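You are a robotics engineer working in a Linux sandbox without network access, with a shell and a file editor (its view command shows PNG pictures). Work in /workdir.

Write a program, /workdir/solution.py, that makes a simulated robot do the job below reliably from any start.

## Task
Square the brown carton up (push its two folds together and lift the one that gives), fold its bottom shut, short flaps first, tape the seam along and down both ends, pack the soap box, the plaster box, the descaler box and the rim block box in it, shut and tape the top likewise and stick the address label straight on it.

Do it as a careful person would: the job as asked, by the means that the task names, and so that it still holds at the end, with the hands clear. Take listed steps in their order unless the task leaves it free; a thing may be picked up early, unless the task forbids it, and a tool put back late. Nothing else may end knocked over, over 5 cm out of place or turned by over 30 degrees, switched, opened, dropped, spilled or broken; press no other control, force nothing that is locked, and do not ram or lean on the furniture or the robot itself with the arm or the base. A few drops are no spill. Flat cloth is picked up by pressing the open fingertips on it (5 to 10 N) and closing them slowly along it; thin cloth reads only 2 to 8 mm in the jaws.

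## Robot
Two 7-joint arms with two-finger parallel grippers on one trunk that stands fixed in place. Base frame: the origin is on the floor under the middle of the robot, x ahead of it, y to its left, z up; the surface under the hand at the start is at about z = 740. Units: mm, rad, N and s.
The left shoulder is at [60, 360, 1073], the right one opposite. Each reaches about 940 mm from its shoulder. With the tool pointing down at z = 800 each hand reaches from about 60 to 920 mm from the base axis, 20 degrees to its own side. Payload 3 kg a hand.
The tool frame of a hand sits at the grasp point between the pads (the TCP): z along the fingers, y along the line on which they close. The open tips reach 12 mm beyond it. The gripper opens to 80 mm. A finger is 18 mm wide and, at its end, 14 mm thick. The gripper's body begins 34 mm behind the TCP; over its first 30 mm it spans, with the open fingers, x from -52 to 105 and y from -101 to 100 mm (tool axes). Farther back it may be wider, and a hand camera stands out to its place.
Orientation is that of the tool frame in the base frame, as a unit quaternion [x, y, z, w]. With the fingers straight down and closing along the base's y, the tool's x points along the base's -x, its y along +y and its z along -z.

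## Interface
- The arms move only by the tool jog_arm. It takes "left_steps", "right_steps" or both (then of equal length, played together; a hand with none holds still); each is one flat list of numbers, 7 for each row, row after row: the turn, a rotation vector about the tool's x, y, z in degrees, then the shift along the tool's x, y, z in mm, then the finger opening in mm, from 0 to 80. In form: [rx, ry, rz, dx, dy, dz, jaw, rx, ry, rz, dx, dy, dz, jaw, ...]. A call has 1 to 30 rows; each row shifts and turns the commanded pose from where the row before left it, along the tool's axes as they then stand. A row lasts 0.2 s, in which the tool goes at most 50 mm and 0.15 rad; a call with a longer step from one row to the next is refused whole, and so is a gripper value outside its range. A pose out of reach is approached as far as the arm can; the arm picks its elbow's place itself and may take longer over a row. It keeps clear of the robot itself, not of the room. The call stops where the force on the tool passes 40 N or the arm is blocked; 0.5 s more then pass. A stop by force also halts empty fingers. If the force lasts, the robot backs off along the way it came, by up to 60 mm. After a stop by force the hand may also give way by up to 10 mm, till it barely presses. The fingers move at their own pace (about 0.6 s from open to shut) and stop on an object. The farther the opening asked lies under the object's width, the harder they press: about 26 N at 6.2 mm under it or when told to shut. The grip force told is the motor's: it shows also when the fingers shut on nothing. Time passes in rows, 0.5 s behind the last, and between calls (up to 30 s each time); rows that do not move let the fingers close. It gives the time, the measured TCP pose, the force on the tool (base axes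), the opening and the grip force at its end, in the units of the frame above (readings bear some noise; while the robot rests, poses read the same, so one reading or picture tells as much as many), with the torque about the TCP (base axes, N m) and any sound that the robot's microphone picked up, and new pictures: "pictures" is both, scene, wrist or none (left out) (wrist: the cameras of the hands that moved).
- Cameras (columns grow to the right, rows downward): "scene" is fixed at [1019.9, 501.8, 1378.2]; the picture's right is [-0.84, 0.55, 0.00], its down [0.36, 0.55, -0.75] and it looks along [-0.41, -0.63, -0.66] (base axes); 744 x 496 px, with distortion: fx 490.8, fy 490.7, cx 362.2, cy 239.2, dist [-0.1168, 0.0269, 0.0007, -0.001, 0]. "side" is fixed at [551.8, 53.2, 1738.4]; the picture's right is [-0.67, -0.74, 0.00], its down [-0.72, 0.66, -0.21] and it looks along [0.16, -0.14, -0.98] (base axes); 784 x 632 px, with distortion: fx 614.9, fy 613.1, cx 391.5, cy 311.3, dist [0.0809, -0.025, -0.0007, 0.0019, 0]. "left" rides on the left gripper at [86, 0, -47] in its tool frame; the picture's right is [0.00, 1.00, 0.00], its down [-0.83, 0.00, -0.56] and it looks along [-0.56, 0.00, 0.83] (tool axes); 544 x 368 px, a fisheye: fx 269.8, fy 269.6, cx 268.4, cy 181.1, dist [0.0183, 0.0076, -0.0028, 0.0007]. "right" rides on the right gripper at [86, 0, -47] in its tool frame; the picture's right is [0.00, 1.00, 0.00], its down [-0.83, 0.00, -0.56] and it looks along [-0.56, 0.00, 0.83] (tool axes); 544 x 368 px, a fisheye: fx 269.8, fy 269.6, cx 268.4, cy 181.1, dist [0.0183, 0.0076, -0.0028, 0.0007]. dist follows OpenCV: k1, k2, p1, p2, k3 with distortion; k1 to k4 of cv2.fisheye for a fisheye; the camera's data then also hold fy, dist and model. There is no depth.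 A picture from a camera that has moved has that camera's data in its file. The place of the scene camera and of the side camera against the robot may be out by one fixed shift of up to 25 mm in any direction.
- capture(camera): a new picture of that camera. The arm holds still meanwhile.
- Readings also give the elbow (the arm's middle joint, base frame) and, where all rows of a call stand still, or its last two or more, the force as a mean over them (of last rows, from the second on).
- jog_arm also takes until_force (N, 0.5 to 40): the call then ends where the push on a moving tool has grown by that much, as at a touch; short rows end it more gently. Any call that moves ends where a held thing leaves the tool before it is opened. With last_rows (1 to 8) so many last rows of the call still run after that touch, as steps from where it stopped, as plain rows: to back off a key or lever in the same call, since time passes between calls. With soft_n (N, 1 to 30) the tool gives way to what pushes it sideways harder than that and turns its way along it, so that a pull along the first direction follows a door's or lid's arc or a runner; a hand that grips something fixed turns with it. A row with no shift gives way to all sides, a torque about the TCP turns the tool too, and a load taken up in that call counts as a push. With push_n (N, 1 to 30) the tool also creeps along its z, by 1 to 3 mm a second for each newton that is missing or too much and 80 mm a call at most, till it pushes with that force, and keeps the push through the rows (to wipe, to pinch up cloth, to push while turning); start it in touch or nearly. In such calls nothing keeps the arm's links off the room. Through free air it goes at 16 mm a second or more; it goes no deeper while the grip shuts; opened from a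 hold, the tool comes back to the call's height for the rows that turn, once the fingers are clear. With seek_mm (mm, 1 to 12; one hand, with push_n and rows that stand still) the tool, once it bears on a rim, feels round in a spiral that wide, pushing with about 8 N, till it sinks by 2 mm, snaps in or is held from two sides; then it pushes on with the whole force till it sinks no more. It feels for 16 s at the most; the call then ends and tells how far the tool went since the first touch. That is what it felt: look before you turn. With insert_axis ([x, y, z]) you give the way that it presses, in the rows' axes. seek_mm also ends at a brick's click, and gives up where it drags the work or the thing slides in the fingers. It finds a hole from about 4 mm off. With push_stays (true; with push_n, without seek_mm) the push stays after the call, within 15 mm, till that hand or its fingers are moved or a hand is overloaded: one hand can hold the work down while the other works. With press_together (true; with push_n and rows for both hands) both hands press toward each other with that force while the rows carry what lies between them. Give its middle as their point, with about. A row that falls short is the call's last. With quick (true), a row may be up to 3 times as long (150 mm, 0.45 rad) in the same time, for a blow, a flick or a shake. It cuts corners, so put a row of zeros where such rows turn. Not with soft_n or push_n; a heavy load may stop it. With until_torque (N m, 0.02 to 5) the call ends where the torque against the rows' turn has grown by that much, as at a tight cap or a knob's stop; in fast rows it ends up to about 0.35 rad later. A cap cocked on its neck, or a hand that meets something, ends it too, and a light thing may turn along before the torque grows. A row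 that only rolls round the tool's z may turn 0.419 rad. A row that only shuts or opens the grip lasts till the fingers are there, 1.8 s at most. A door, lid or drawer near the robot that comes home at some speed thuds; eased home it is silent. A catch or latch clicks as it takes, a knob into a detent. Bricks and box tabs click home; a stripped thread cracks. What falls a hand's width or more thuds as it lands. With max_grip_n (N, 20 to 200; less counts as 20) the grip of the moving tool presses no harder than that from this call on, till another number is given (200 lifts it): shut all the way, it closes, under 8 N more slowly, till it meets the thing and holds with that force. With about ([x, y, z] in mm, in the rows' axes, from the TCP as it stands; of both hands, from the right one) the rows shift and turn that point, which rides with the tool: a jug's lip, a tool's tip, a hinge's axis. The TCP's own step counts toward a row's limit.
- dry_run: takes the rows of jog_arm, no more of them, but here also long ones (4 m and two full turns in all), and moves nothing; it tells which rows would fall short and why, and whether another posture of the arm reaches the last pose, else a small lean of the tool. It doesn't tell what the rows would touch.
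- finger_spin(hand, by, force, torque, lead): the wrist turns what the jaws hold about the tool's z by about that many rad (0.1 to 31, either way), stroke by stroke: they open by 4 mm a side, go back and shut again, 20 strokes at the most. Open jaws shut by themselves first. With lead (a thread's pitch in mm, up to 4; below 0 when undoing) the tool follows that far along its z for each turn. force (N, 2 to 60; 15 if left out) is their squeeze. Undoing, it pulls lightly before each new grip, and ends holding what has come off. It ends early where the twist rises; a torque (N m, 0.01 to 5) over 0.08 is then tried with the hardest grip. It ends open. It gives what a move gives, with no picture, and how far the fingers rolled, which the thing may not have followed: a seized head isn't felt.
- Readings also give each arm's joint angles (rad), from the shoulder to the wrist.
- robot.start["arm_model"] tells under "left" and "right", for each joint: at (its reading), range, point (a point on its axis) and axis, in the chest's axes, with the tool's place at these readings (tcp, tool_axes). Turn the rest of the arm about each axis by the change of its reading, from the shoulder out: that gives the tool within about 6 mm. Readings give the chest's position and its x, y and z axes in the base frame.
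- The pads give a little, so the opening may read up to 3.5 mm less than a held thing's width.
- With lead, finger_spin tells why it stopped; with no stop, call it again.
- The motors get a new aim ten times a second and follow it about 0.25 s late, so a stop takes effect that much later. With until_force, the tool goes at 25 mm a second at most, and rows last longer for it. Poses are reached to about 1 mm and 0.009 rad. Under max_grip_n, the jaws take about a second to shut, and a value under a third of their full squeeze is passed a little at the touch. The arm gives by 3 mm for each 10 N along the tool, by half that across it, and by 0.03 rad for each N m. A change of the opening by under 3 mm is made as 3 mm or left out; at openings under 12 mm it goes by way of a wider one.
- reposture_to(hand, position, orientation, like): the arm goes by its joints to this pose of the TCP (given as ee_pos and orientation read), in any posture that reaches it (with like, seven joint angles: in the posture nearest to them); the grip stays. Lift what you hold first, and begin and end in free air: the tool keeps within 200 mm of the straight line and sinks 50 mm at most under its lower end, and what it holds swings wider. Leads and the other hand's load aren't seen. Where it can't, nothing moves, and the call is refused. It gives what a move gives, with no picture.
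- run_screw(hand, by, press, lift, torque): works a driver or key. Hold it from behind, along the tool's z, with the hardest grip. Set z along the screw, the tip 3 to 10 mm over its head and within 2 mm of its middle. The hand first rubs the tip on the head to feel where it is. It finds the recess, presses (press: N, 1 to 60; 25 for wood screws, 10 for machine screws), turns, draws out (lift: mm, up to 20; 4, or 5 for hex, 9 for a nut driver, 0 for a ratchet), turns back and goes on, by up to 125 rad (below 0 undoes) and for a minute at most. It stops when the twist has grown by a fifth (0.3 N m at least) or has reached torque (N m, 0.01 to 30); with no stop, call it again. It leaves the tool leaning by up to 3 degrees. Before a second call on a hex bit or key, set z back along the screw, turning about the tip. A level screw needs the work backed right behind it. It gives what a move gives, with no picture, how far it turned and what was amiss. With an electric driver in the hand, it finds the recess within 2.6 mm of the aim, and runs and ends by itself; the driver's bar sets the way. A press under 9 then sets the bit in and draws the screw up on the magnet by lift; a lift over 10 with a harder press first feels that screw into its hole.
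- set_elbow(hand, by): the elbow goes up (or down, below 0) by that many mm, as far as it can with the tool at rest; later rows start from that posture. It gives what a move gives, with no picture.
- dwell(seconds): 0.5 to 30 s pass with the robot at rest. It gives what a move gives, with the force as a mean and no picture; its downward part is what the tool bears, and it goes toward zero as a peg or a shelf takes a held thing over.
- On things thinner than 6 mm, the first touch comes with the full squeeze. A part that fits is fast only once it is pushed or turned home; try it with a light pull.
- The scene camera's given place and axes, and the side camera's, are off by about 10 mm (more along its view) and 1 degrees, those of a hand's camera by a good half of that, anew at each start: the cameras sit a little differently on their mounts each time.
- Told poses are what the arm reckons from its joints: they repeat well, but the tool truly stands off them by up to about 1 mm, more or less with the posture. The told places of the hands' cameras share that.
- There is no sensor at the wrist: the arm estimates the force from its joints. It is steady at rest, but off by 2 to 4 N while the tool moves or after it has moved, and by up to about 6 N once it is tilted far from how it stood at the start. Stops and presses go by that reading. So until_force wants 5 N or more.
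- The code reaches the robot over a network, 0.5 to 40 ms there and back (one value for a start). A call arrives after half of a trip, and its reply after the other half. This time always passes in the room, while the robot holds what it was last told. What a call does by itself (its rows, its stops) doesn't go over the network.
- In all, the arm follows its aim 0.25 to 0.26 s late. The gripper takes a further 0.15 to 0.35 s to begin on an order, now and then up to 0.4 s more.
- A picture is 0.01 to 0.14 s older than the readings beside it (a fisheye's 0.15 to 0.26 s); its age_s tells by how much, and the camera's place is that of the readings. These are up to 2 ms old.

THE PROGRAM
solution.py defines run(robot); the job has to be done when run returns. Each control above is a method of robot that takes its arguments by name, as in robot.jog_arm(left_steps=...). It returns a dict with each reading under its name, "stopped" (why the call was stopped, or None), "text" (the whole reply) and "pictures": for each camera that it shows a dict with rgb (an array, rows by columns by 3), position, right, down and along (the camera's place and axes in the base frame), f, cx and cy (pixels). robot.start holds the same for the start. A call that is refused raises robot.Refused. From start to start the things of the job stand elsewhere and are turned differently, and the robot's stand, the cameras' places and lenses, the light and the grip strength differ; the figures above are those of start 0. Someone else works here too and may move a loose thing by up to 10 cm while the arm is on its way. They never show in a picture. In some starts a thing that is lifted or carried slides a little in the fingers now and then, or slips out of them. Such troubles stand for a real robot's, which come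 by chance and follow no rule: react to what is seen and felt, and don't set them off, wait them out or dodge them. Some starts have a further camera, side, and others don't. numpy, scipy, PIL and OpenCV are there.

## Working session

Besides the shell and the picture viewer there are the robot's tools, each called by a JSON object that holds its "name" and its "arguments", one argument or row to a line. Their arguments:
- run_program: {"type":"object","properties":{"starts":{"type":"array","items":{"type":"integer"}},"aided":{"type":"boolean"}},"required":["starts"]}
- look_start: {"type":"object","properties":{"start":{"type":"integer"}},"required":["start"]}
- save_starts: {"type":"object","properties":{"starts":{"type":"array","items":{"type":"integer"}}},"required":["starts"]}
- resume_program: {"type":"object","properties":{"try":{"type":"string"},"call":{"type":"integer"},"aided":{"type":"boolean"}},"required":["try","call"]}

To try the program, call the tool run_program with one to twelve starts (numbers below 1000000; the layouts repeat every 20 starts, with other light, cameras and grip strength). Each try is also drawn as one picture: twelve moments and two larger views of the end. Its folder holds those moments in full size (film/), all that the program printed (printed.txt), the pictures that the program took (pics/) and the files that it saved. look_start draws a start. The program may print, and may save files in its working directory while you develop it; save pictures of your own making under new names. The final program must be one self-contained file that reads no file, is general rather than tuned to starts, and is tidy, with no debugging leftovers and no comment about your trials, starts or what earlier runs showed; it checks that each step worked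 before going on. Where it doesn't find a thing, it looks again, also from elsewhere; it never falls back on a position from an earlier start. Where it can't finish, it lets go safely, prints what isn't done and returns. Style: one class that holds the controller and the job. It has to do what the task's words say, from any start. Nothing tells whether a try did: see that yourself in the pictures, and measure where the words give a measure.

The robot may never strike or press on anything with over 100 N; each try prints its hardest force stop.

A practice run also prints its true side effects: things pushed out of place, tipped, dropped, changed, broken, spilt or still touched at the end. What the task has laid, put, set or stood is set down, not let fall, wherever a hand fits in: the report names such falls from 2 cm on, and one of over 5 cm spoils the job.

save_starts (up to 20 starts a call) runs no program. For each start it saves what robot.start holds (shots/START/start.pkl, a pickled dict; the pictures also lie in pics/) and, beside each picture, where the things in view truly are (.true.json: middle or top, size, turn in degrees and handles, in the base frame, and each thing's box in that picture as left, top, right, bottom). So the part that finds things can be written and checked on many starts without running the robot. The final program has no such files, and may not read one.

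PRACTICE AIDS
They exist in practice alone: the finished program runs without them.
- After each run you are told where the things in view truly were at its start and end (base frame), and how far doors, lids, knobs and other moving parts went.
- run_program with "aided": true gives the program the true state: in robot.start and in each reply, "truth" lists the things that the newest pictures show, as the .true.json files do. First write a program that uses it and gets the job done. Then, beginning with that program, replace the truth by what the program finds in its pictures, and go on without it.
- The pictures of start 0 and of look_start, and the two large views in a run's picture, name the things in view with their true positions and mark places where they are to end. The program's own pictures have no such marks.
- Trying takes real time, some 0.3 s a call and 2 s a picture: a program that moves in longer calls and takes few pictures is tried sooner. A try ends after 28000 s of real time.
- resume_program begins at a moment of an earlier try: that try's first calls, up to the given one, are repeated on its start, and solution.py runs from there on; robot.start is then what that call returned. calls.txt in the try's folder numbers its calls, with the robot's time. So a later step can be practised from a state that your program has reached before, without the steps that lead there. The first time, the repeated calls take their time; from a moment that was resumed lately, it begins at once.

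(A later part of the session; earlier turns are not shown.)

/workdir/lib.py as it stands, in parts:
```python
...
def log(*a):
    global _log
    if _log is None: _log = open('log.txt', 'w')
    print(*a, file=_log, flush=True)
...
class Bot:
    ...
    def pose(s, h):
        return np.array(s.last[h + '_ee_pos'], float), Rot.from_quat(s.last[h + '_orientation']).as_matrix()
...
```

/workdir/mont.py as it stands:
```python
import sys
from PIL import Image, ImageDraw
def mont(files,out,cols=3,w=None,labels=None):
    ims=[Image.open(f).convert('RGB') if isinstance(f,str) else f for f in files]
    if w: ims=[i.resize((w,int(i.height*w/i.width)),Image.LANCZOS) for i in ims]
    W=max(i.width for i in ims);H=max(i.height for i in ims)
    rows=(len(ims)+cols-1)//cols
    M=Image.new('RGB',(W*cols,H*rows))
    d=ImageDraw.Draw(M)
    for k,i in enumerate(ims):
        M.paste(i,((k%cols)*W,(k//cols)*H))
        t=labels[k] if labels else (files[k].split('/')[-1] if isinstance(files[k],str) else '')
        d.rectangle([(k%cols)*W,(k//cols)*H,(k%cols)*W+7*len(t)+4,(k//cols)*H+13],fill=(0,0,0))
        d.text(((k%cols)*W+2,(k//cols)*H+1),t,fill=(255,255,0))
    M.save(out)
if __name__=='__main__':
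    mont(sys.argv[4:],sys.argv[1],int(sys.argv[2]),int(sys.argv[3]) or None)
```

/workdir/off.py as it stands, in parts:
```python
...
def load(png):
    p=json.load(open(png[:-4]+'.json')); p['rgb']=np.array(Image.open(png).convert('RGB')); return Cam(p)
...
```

View /workdir/v/a.png

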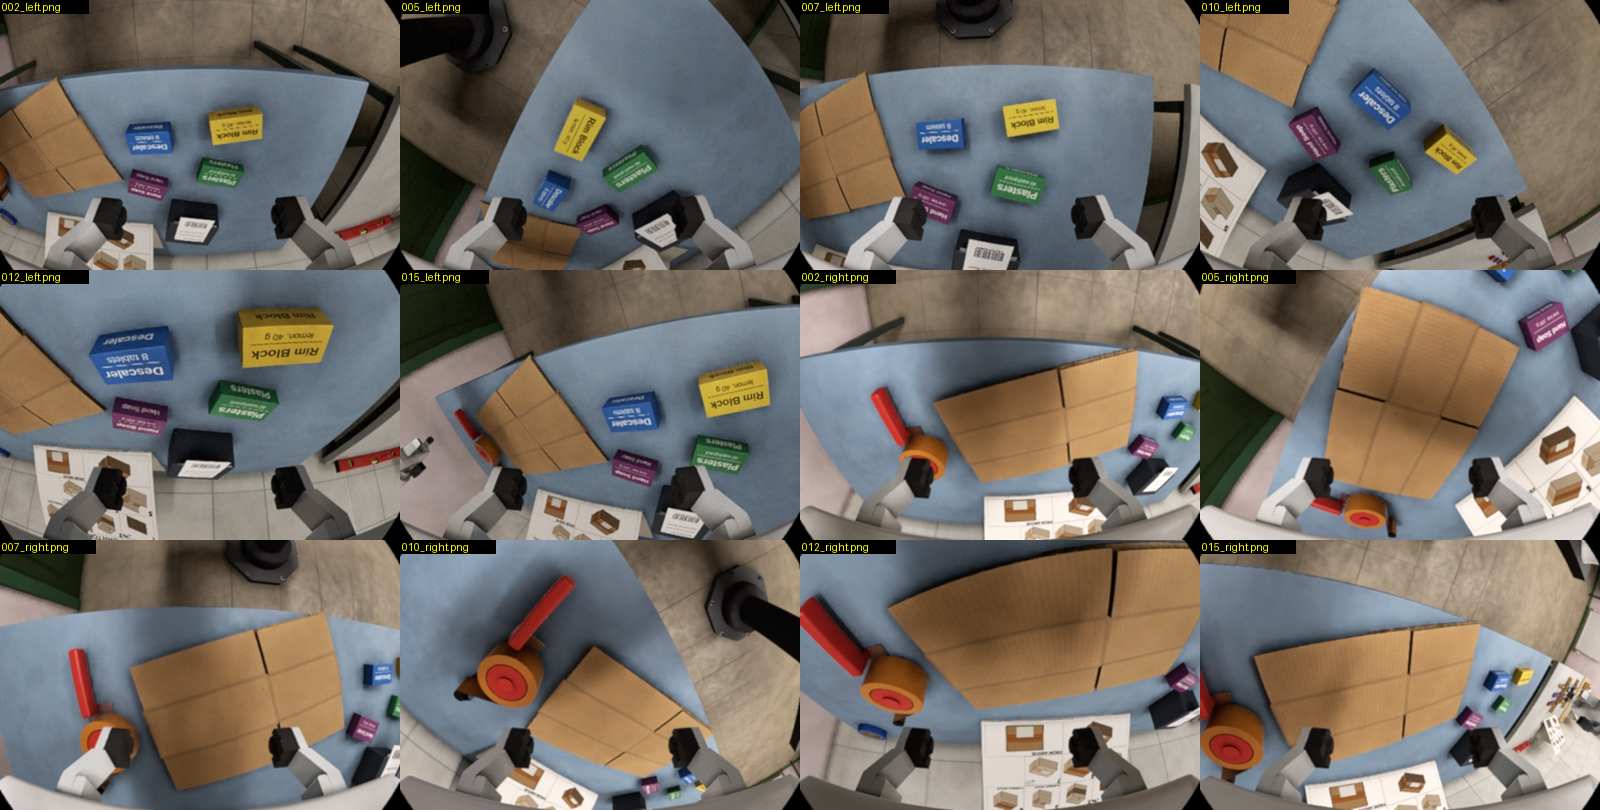

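View /workdir/v/b.png

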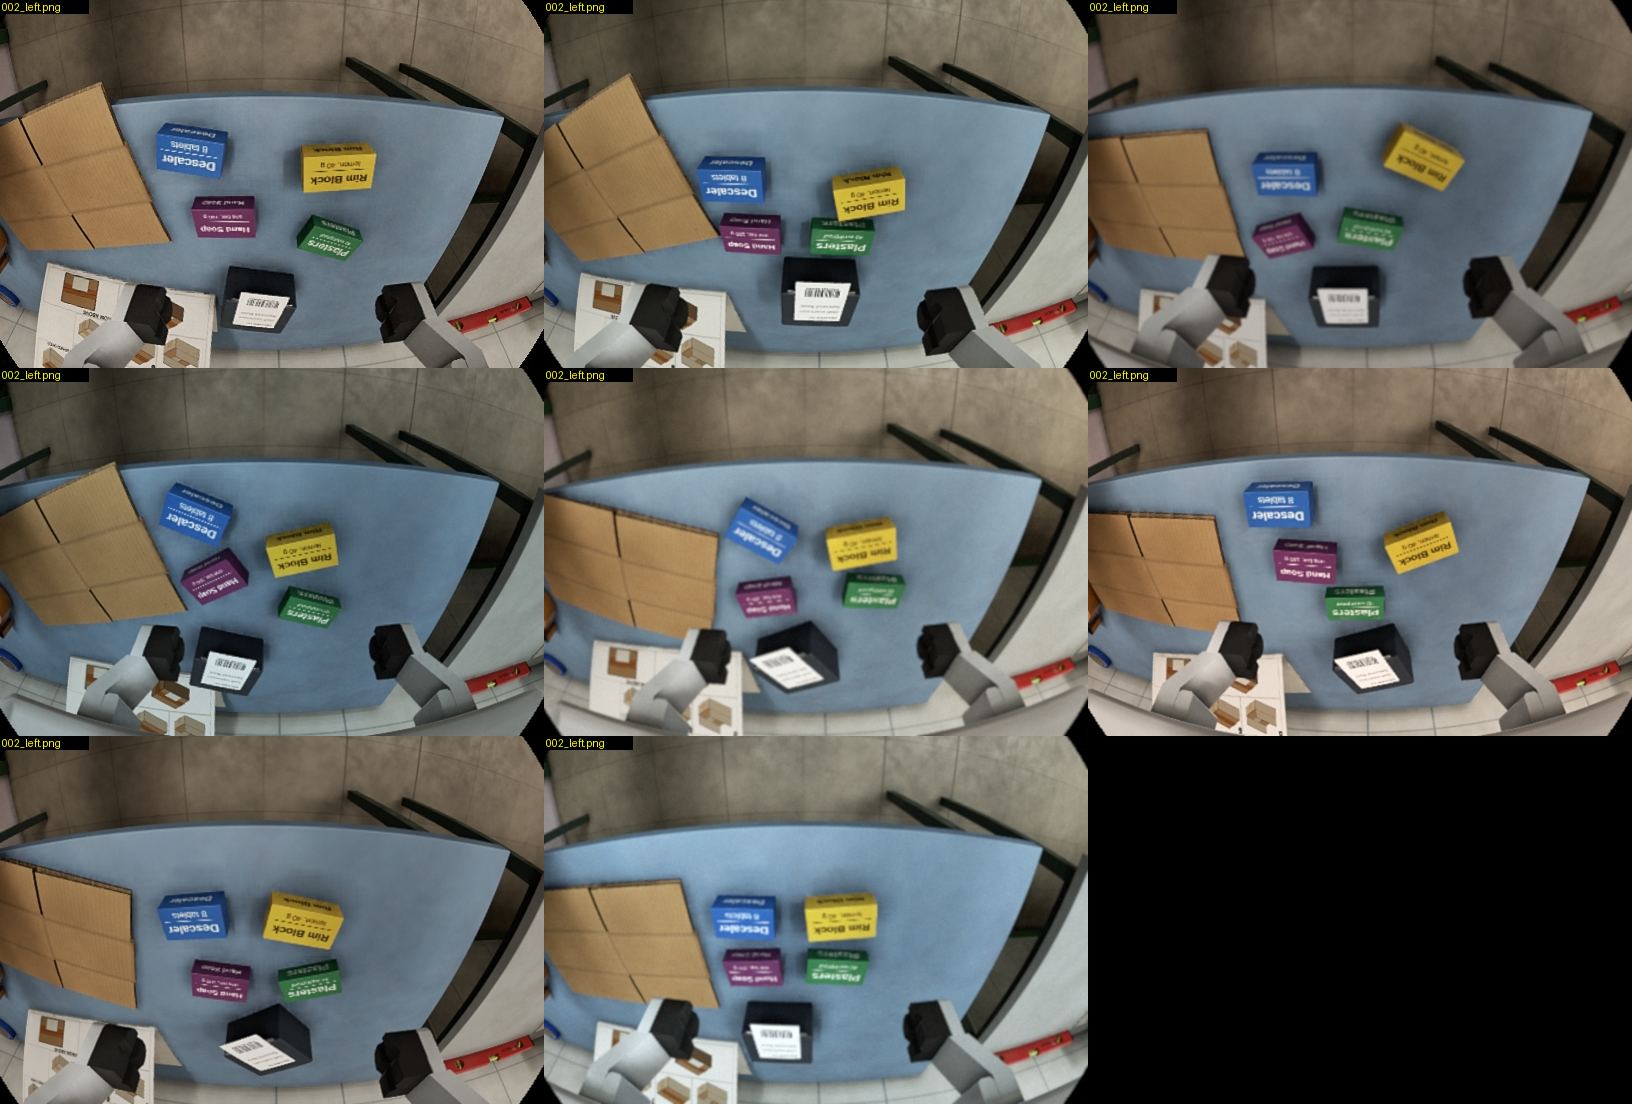

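```bash
cd /workdir; mkdir -p src; cat > src/a_geom.py <<'E'
"""Erect, tape, pack and label a carton with two arms, seeing through the hand cameras.

Lengths are in mm and angles in degrees.  A pose is (position, rotation matrix, jaw opening).
"""
import math
from itertools import combinations, product
from types import SimpleNamespace

import cv2
import numpy as np
from scipy.optimize import least_squares
from scipy.spatial.transform import Rotation

X, Y, Z = np.eye(3)
HANDS = ('left', 'right')


def vec(*values):
    return np.array(values, float)


def sin(degrees):
    return math.sin(math.radians(degrees))


def cos(degrees):
    return math.cos(math.radians(degrees))


def norm(v):
    return float(np.linalg.norm(v))


def unit(v):
    return v / np.linalg.norm(v, axis=-1, keepdims=True)


def wrap(degrees, period=360):
    return (degrees + period / 2) % period - period / 2


def from_rotvec(v):
    return cv2.Rodrigues(np.asarray(v, float))[0]


def to_rotvec(matrix):
    return Rotation.from_matrix(matrix).as_rotvec()


def rot(axis, degrees):
    return from_rotvec(unit(axis) * math.radians(degrees))


def frame(z, x):
    """The rotation with this z axis whose x axis is nearest to x."""
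    z = unit(z)
    x = unit(x - z * (x @ z))
    return np.column_stack([x, np.cross(z, x), z])


def moved(pose, shift):
    return (pose[0] + shift, *pose[1:])


DOWN = frame(-Z, -X)


# ---------------------------------------------------------------- hand cameras

def project(view, points):
    """Pixels of points of the room in a fisheye view; those far off its axis land outside."""
    c = (points - view.origin) @ view.axes
    radius = np.hypot(c[..., 0], c[..., 1]) + 1e-9
    t = np.arctan2(radius, c[..., 2])
    t2, k = t * t, view.dist
    bent = np.where(t < 1.4, t * (1 + t2 * (k[0] + t2 * (k[1] + t2 * (k[2] + t2 * k[3])))), 9.0)
    return c[..., :2] * (bent / radius)[..., None] * view.focal + view.centre


def camera_rays(view, pixels):
    """Unit rays through pixels, in the camera's own axes."""
    xy = (pixels - view.centre) / view.focal
    bent = np.linalg.norm(xy, axis=-1, keepdims=True) + 1e-9
    t, k = bent, view.dist
    for _ in range(6):
        t2 = t * t
        t = bent / (1 + t2 * (k[0] + t2 * (k[1] + t2 * (k[2] + t2 * k[3]))))
    return np.concatenate([xy / bent * np.sin(t), np.cos(t)], axis=-1)


def at_height(view, pixels, z):
    rays = camera_rays(view, pixels) @ view.axes.T
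    return view.origin + rays * (z - view.origin[2]) / rays[..., 2:]


def remount(view, mount):
    """Place a view by its told pose and the error of its camera's mount (turn, then shift)."""
    origin, axes = view.told
    view.origin = origin + axes @ mount[3:]
    view.axes = axes @ from_rotvec(np.radians(mount[:3]))


def make_view(picture, tool, mount):
    u, _, vt = np.linalg.svd(np.column_stack([picture['right'], picture['down'], picture['along']]))
    view = SimpleNamespace(
        told=(vec(*picture['position']), u @ vt), tool=tool, rgb=np.ascontiguousarray(picture['rgb']),
        focal=vec(picture['f'], picture['fy']), centre=vec(picture['cx'], picture['cy']), dist=picture['dist'])
    remount(view, mount)
    view.free = free_pixels(view)
    return view


def free_pixels(view):
    """Mask of the pixels that show neither the camera's own hand nor the rim of its lens."""
    height, width = view.rgb.shape[:2]
    grid = np.stack(np.meshgrid(np.arange(width), np.arange(height)), axis=-1)
    mask = (np.linalg.norm(grid - view.centre, axis=-1) < 1.08 * view.focal[0]).astype(np.uint8)
    position, axes, jaw = view.tool
    half = jaw / 2
    parts = [((-35, 35), (-105, 105), (-60, -30))]
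    for side in (-1, 1):
        parts.append(((-13, 13), (side * (half - 4), side * (half + 19)), (-14, 16)))
        parts.append(((-15, 15), (side * (half + 2), side * (half + 31)), (-40, -6)))
    for part in parts:
        corners = np.array(list(product(part[0], np.linspace(*part[1], 7), part[2])))
        pixels = np.clip(project(view, position + corners @ axes.T), -2000, 2000)
        if part is parts[0]:
            pixels = pixels[corners[:, 2] > -40]
            outline = np.vstack([pixels[7:], [[width * 2, height * 2], [-width, height * 2]]])
            cv2.fillPoly(mask, [outline.astype(np.int32)], 0)
        else:
            cv2.fillConvexPoly(mask, cv2.convexHull(pixels.astype(np.int32)), 0)
    mask[:2] = mask[-2:] = mask[:, :2] = mask[:, -2:] = 0
    return mask
E
cat > offv.py <<'E'
import pickle,glob,sys,time
from PIL import Image,ImageDraw
from mont import mont
for f in sorted(glob.glob('/workdir/src/[ab]*.py')): exec(compile(open(f).read(),f,'exec'))
np.set_printoptions(precision=2,suppress=True,linewidth=170)
def survey(s,t='060'):
    out,T,S=pickle.load(open(f'/workdir/runs/{t}_start{s}/survey.pkl','rb'))
    return {h:[make_view(r['pictures'][h],(vec(*r[h+'_ee_pos']),Rotation.from_quat(r[h+'_orientation']).as_matrix(),r[h+'_gripper_width']),np.zeros(6)) for r in out] for h in HANDS},T
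E
cat > t1.py <<'E'
from offv import *
def features(v):
    g=cv2.cvtColor(v.rgb,cv2.COLOR_RGB2GRAY)
    k,d=cv2.SIFT_create(contrastThreshold=0.01,edgeThreshold=8).detectAndCompute(g,v.free)
    d=np.sqrt(d/d.sum(1,keepdims=True))
    return camera_rays(v,np.array([p.pt for p in k])-0.25),d
def calib(views):
    F=[features(v) for v in views]; M=[]
    for i,j in combinations(range(len(views)),2):
        a,b=views[i],views[j]; ra,rb=F[i][0]@a.axes.T,F[j][0]@b.axes.T
        n=unit(np.cross(ra,b.origin-a.origin)); ok=np.abs(n@rb.T)<0.08
        S=np.where(ok,F[i][1]@F[j][1].T,0); o=np.argsort(-S,1)[:,:2]; k=np.arange(len(S))
        d=np.sqrt(np.maximum(2-2*S[k[:,None],o],0)); g=(d[:,0]<0.75*d[:,1])&(S.argmax(0)[o[:,0]]==k)&(d[:,0]<.5)
        M.append((a,b,F[i][0][g],F[j][0][o[g,0]]))
    def res(m):
        for v in views: remount(v,m)
        out=[]
        for a,b,ra,rb in M:
            ra,rb=ra@a.axes.T,rb@b.axes.T; t=b.origin-a.origin; na,nb=np.cross(ra,t),np.cross(rb,t)
            out.append(270*(na*rb).sum(1)/np.sqrt((na**2).sum(1)+(nb**2).sum(1)))
        return np.r_[np.concatenate(out),m[:3]/1,m[3:]/10]
    m=np.zeros(6)
    for s in (4,1.5,.5): r=least_squares(res,m,loss='cauchy',f_scale=s,x_scale=[1,1,1,6,6,6]); m=r.x
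    e=res(m)[:-6]; J=r.jac
    return m,len(e),(np.abs(e)<1).sum(),np.median(np.abs(e)),np.sqrt(np.diag(np.linalg.inv(J.T@J)))*.5
if __name__=='__main__':
  ims=[]; out={}
  for s in range(9):
    W,T=survey(s)
    for h in HANDS:
        r=calib(W[h]); print(s,h,*r); out[s,h]=r[0]
        v=W[h][0]; p,R,j=v.tool
        g=np.stack(np.meshgrid(np.linspace(-65,65,390),np.linspace(18,-22,120)),-1); P=p+np.stack([9+0*g[...,0],g[...,0],g[...,1]],-1)@R.T
        m=project(v,P).astype(np.float32); im=cv2.remap(v.rgb,m[...,0],m[...,1],1); im=np.clip((im/255.)**.6*255,0,255).astype(np.uint8)
        for y in (-40,40): im[:,int((y+65)*3)]=(255,0,0)
        im[18]=(255,0,0); ims.append(Image.fromarray(im))
  mont(ims,'v/a.png',4); pickle.dump(out,open('cal.pkl','wb'))
E
time python3 t1.py
```

```text
0 left [ 0.02  0.34 -0.08 -2.76 -5.07  5.93] 994 758 0.313927410009731 [0.03 0.03 0.03 0.2  0.29 0.18]
0 right [ 0.96 -0.25 -0.03  3.44 -0.98 -8.46] 627 424 0.4552943767772843 [0.05 0.05 0.04 0.51 0.71 0.66]
1 left [-0.08 -0.13  0.54  0.73 -0.77  0.88] 1058 786 0.32971950547836304 [0.04 0.04 0.03 0.23 0.29 0.23]
1 right [ 0.5   0.21 -0.22 -1.66  1.49 -9.4 ] 793 623 0.2539450931955288 [0.03 0.03 0.03 0.44 0.68 0.49]
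2 left [ 0.36  0.5  -0.31  2.03 -0.48 18.33] 1025 784 0.3306912803466459 [0.03 0.03 0.03 0.2  0.29 0.22]
2 right [-0.27 -0.18 -0.76 -3.07 -4.52 -9.21] 734 495 0.4263319455330269 [0.05 0.05 0.04 0.53 0.89 0.56]
3 left [ 0.18 -0.14 -0.16  0.44  6.34  5.3 ] 865 705 0.24311781765385446 [0.04 0.04 0.03 0.24 0.3  0.18]
3 right [ 0.13  0.07  0.62  1.54  2.38 -0.45] 523 285 0.7047233108151423 [0.06 0.05 0.05 0.65 0.88 0.69]
4 left [-0.08  0.18 -0.14 -4.63  2.45 -6.75] 1082 857 0.28247011460804894 [0.03 0.03 0.03 0.19 0.29 0.19]
4 right [-0.17 -0.12  0.11  4.59  3.94  8.75] 625 481 0.2924712945443556 [0.04 0.04 0.04 0.47 0.65 0.57]
5 left [-0.19  0.56  0.8  -5.71  1.21 -6.38] 1097 868 0.30162811670794104 [0.03 0.03 0.02 0.2  0.28 0.22]
5 right [-0.63  0.18 -0.39 -7.11 -0.46 -3.42] 839 617 0.2995573936419659 [0.04 0.04 0.03 0.45 0.59 0.55]
6 left [-0.78 -0.34 -0.22 -0.25  2.49 -3.42] 1069 854 0.32308744827175795 [0.03 0.03 0.03 0.19 0.27 0.23]
6 right [ 0.18 -0.56  0.87 -4.31 -4.16  3.59] 647 447 0.40967381358467314 [0.05 0.04 0.03 0.48 0.78 0.66]
7 left [-0.25  0.07 -0.69  2.58 -3.1  19.43] 978 754 0.3136853842955677 [0.03 0.03 0.03 0.19 0.29 0.18]
7 right [-0.14  0.32  0.46  3.89 -0.51 11.84] 676 456 0.48403389655028206 [0.04 0.05 0.03 0.46 0.6  0.54]
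8 left [-0.32  0.55  0.02  3.97  1.78  4.39] 1023 803 0.3194341740188678 [0.04 0.03 0.03 0.21 0.29 0.22]
8 right [0.78 0.38 0.19 3.21 3.99 4.66] 670 434 0.49780982751053915 [0.05 0.04 0.03 0.44 0.76 0.67]
real	0m10.794s
user	0m16.125s
sys	0m0.458s
```

View /workdir/v/a.png

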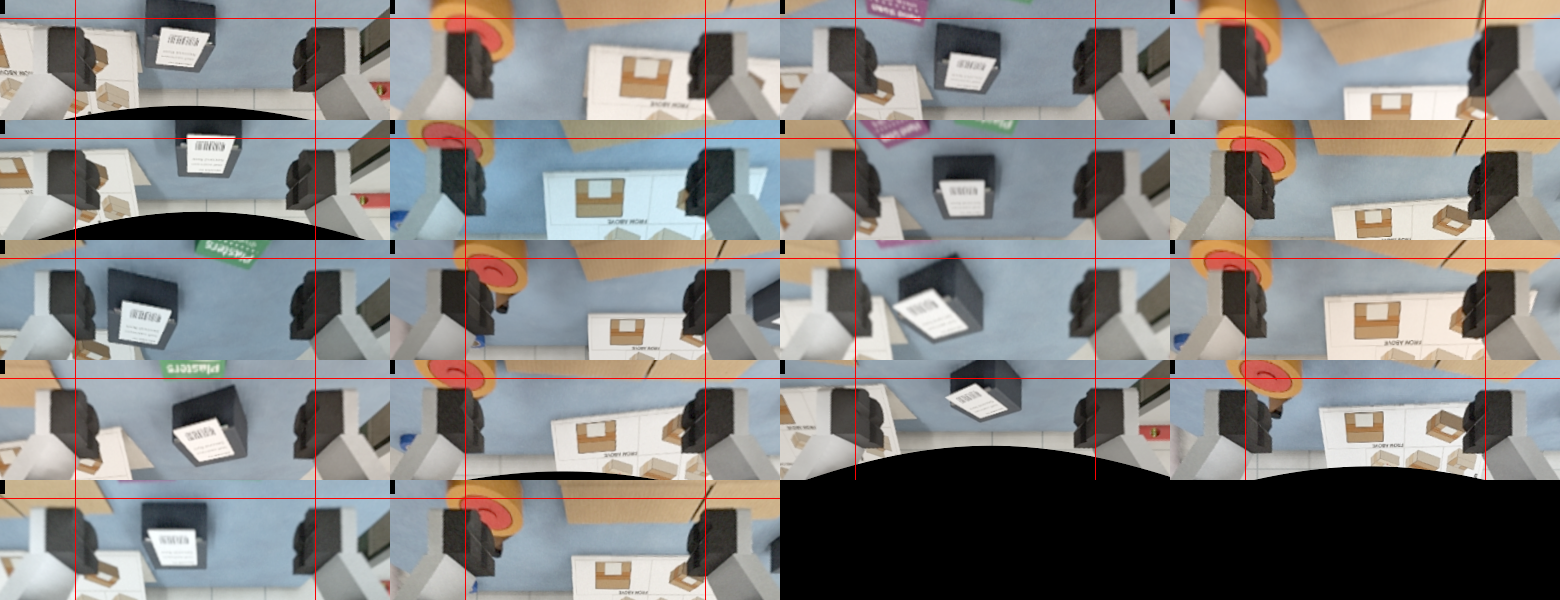

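```bash
cd /workdir; cat > t2.py <<'E'
from offv import *
cal=pickle.load(open('cal.pkl','rb'))
def samp(views,P):
    out=[]
    for v in views:
        q=project(v,P).round().astype(int); H,W=v.free.shape
        q=q[(q[:,0]>=0)&(q[:,0]<W)&(q[:,1]>=0)&(q[:,1]<H)]; q=q[v.free[q[:,1],q[:,0]]>0]
        out.append(np.log(v.rgb[q[:,1],q[:,0]]+8.))
    return np.vstack(out)
def rect(c,l,w,yaw,z): return vec(*c[:2],z)+np.array(list(product(np.linspace(-l/2,l/2,12),np.linspace(-w/2,w/2,12),[0])))@rot(Z,yaw).T
ch=lambda L:np.median(np.c_[L[:,0]-L[:,1],L[:,2]-L[:,1],L[:,1]],0) if len(L) else np.full(3,np.nan)
R={}
for s in range(9):
    W,T=survey(s)
    for h in HANDS:
        for v in W[h]: remount(v,cal[s,h])
        t0=ch(samp(W[h],np.vstack([rect((700,330),250,100,0,740),rect((620,-560),80,60,0,740),rect((950,-300),60,300,0,740)]))); R.setdefault('table',[]).append(t0)
        for n,t in T.items():
            if n.endswith('box') or n=='address label': P=rect(t['centre'],t['size'][0]*.85,t['size'][1]*.85,t['yaw'],t['foot_top_z'][1])
            elif n=='carton': P=rect(t['centre'],200,200,t['yaw'],748)
            elif n=='red tape gun': P=rect(t['handles'][0],100,12,10,786)
            else: continue
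            R.setdefault(n,[]).append(ch(samp(W[h],P))-t0)
        R.setdefault('floor',[]).append(ch(samp(W[h],rect((350,100),200,300,0,0)))-t0)
        g=vec(784,-586,0)+rot(Z,10)@vec(33.5,7.5,795)
        R.setdefault('roll',[]).append(ch(samp(W[h],np.array([g+rot(Z,a)@X*47 for a in range(0,360,10)])))-t0)
        R.setdefault('hub',[]).append(ch(samp(W[h],np.array([g+rot(Z,a)@X*25 for a in range(0,360,10)])))-t0)
for n,a in R.items(): print(n,np.nanmedian(a,0),np.nanmin(a,0),np.nanmax(a,0))
W,T=survey(2); v=W['right'][3]; remount(v,cal[2,'right']); print(T['red tape gun'])
ims=[]
for k,z in ((3,794),(2,786),(4,794)):
    v=W['right'][k]; remount(v,cal[2,'right'])
    g=np.stack(np.meshgrid(np.arange(-170,170,.25),np.arange(85,-85,-.25)),-1); P=vec(784,-586,z)+np.concatenate([g,0*g[...,:1]],-1)@rot(Z,10).T
    m=project(v,P).astype(np.float32); im=Image.fromarray(cv2.remap(v.rgb,m[...,0],m[...,1],cv2.INTER_CUBIC)); d=ImageDraw.Draw(im,'RGBA')
    for x in range(-160,170,20): d.line([((x+170)*4,0),((x+170)*4,680)],fill=(255,255,255,70)); d.text(((x+170)*4,20),str(x))
    for y in range(-80,90,20): d.line([(0,(85-y)*4),(1360,(85-y)*4)],fill=(255,255,255,70)); d.text((0,(85-y)*4),str(y))
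    ims.append(im)
mont(ims[:2],'v/a.png',1)
E
python3 t2.py
```

```text
table [-0.13  0.1   4.92] [-0.36  0.04  4.77] [-0.06  0.21  5.03]
carton [ 0.38 -0.49 -0.05] [ 0.35 -0.5  -0.13] [ 0.4  -0.48  0.  ]
soap box [ 0.6   0.21 -0.54] [ 0.48  0.13 -0.88] [ 0.78  0.38 -0.31]
plaster box [-0.29 -0.44  0.  ] [-0.42 -0.51 -0.07] [-0.14 -0.34  0.25]
descaler box [-0.25  0.29 -0.16] [-0.41  0.18 -0.3 ] [-0.13  0.39  0.1 ]
rim block box [ 0.27 -0.99  0.32] [ 0.23 -1.16  0.22] [ 0.3  -0.79  0.42]
address label [ 0.15 -0.12  0.51] [ 0.12 -0.15  0.33] [ 0.17 -0.1   0.65]
red tape gun [ 1.16 -0.17 -0.87] [ 0.55 -0.26 -0.99] [ 1.42 -0.03 -0.39]
floor [ 0.23 -0.24 -0.14] [ 0.21 -0.26 -0.18] [ 0.24 -0.23  0.01]
roll [ 0.57 -0.61 -0.27] [ 0.38 -0.88 -0.48] [ 0.63 -0.19 -0.18]
hub [ 1.12 -0.27 -0.91] [ 0.85 -0.32 -1.14] [ 1.38 -0.24 -0.71]
{'name': 'red tape gun', 'centre': [784.0, -586.0, 769.0], 'size': [307.0, 125.0, 58.0], 'yaw': 10.0, 'tilt': 0, 'foot_top_z': [740.0, 798.0], 'handles': [[695.0, -619.0, 769.0]]}
```

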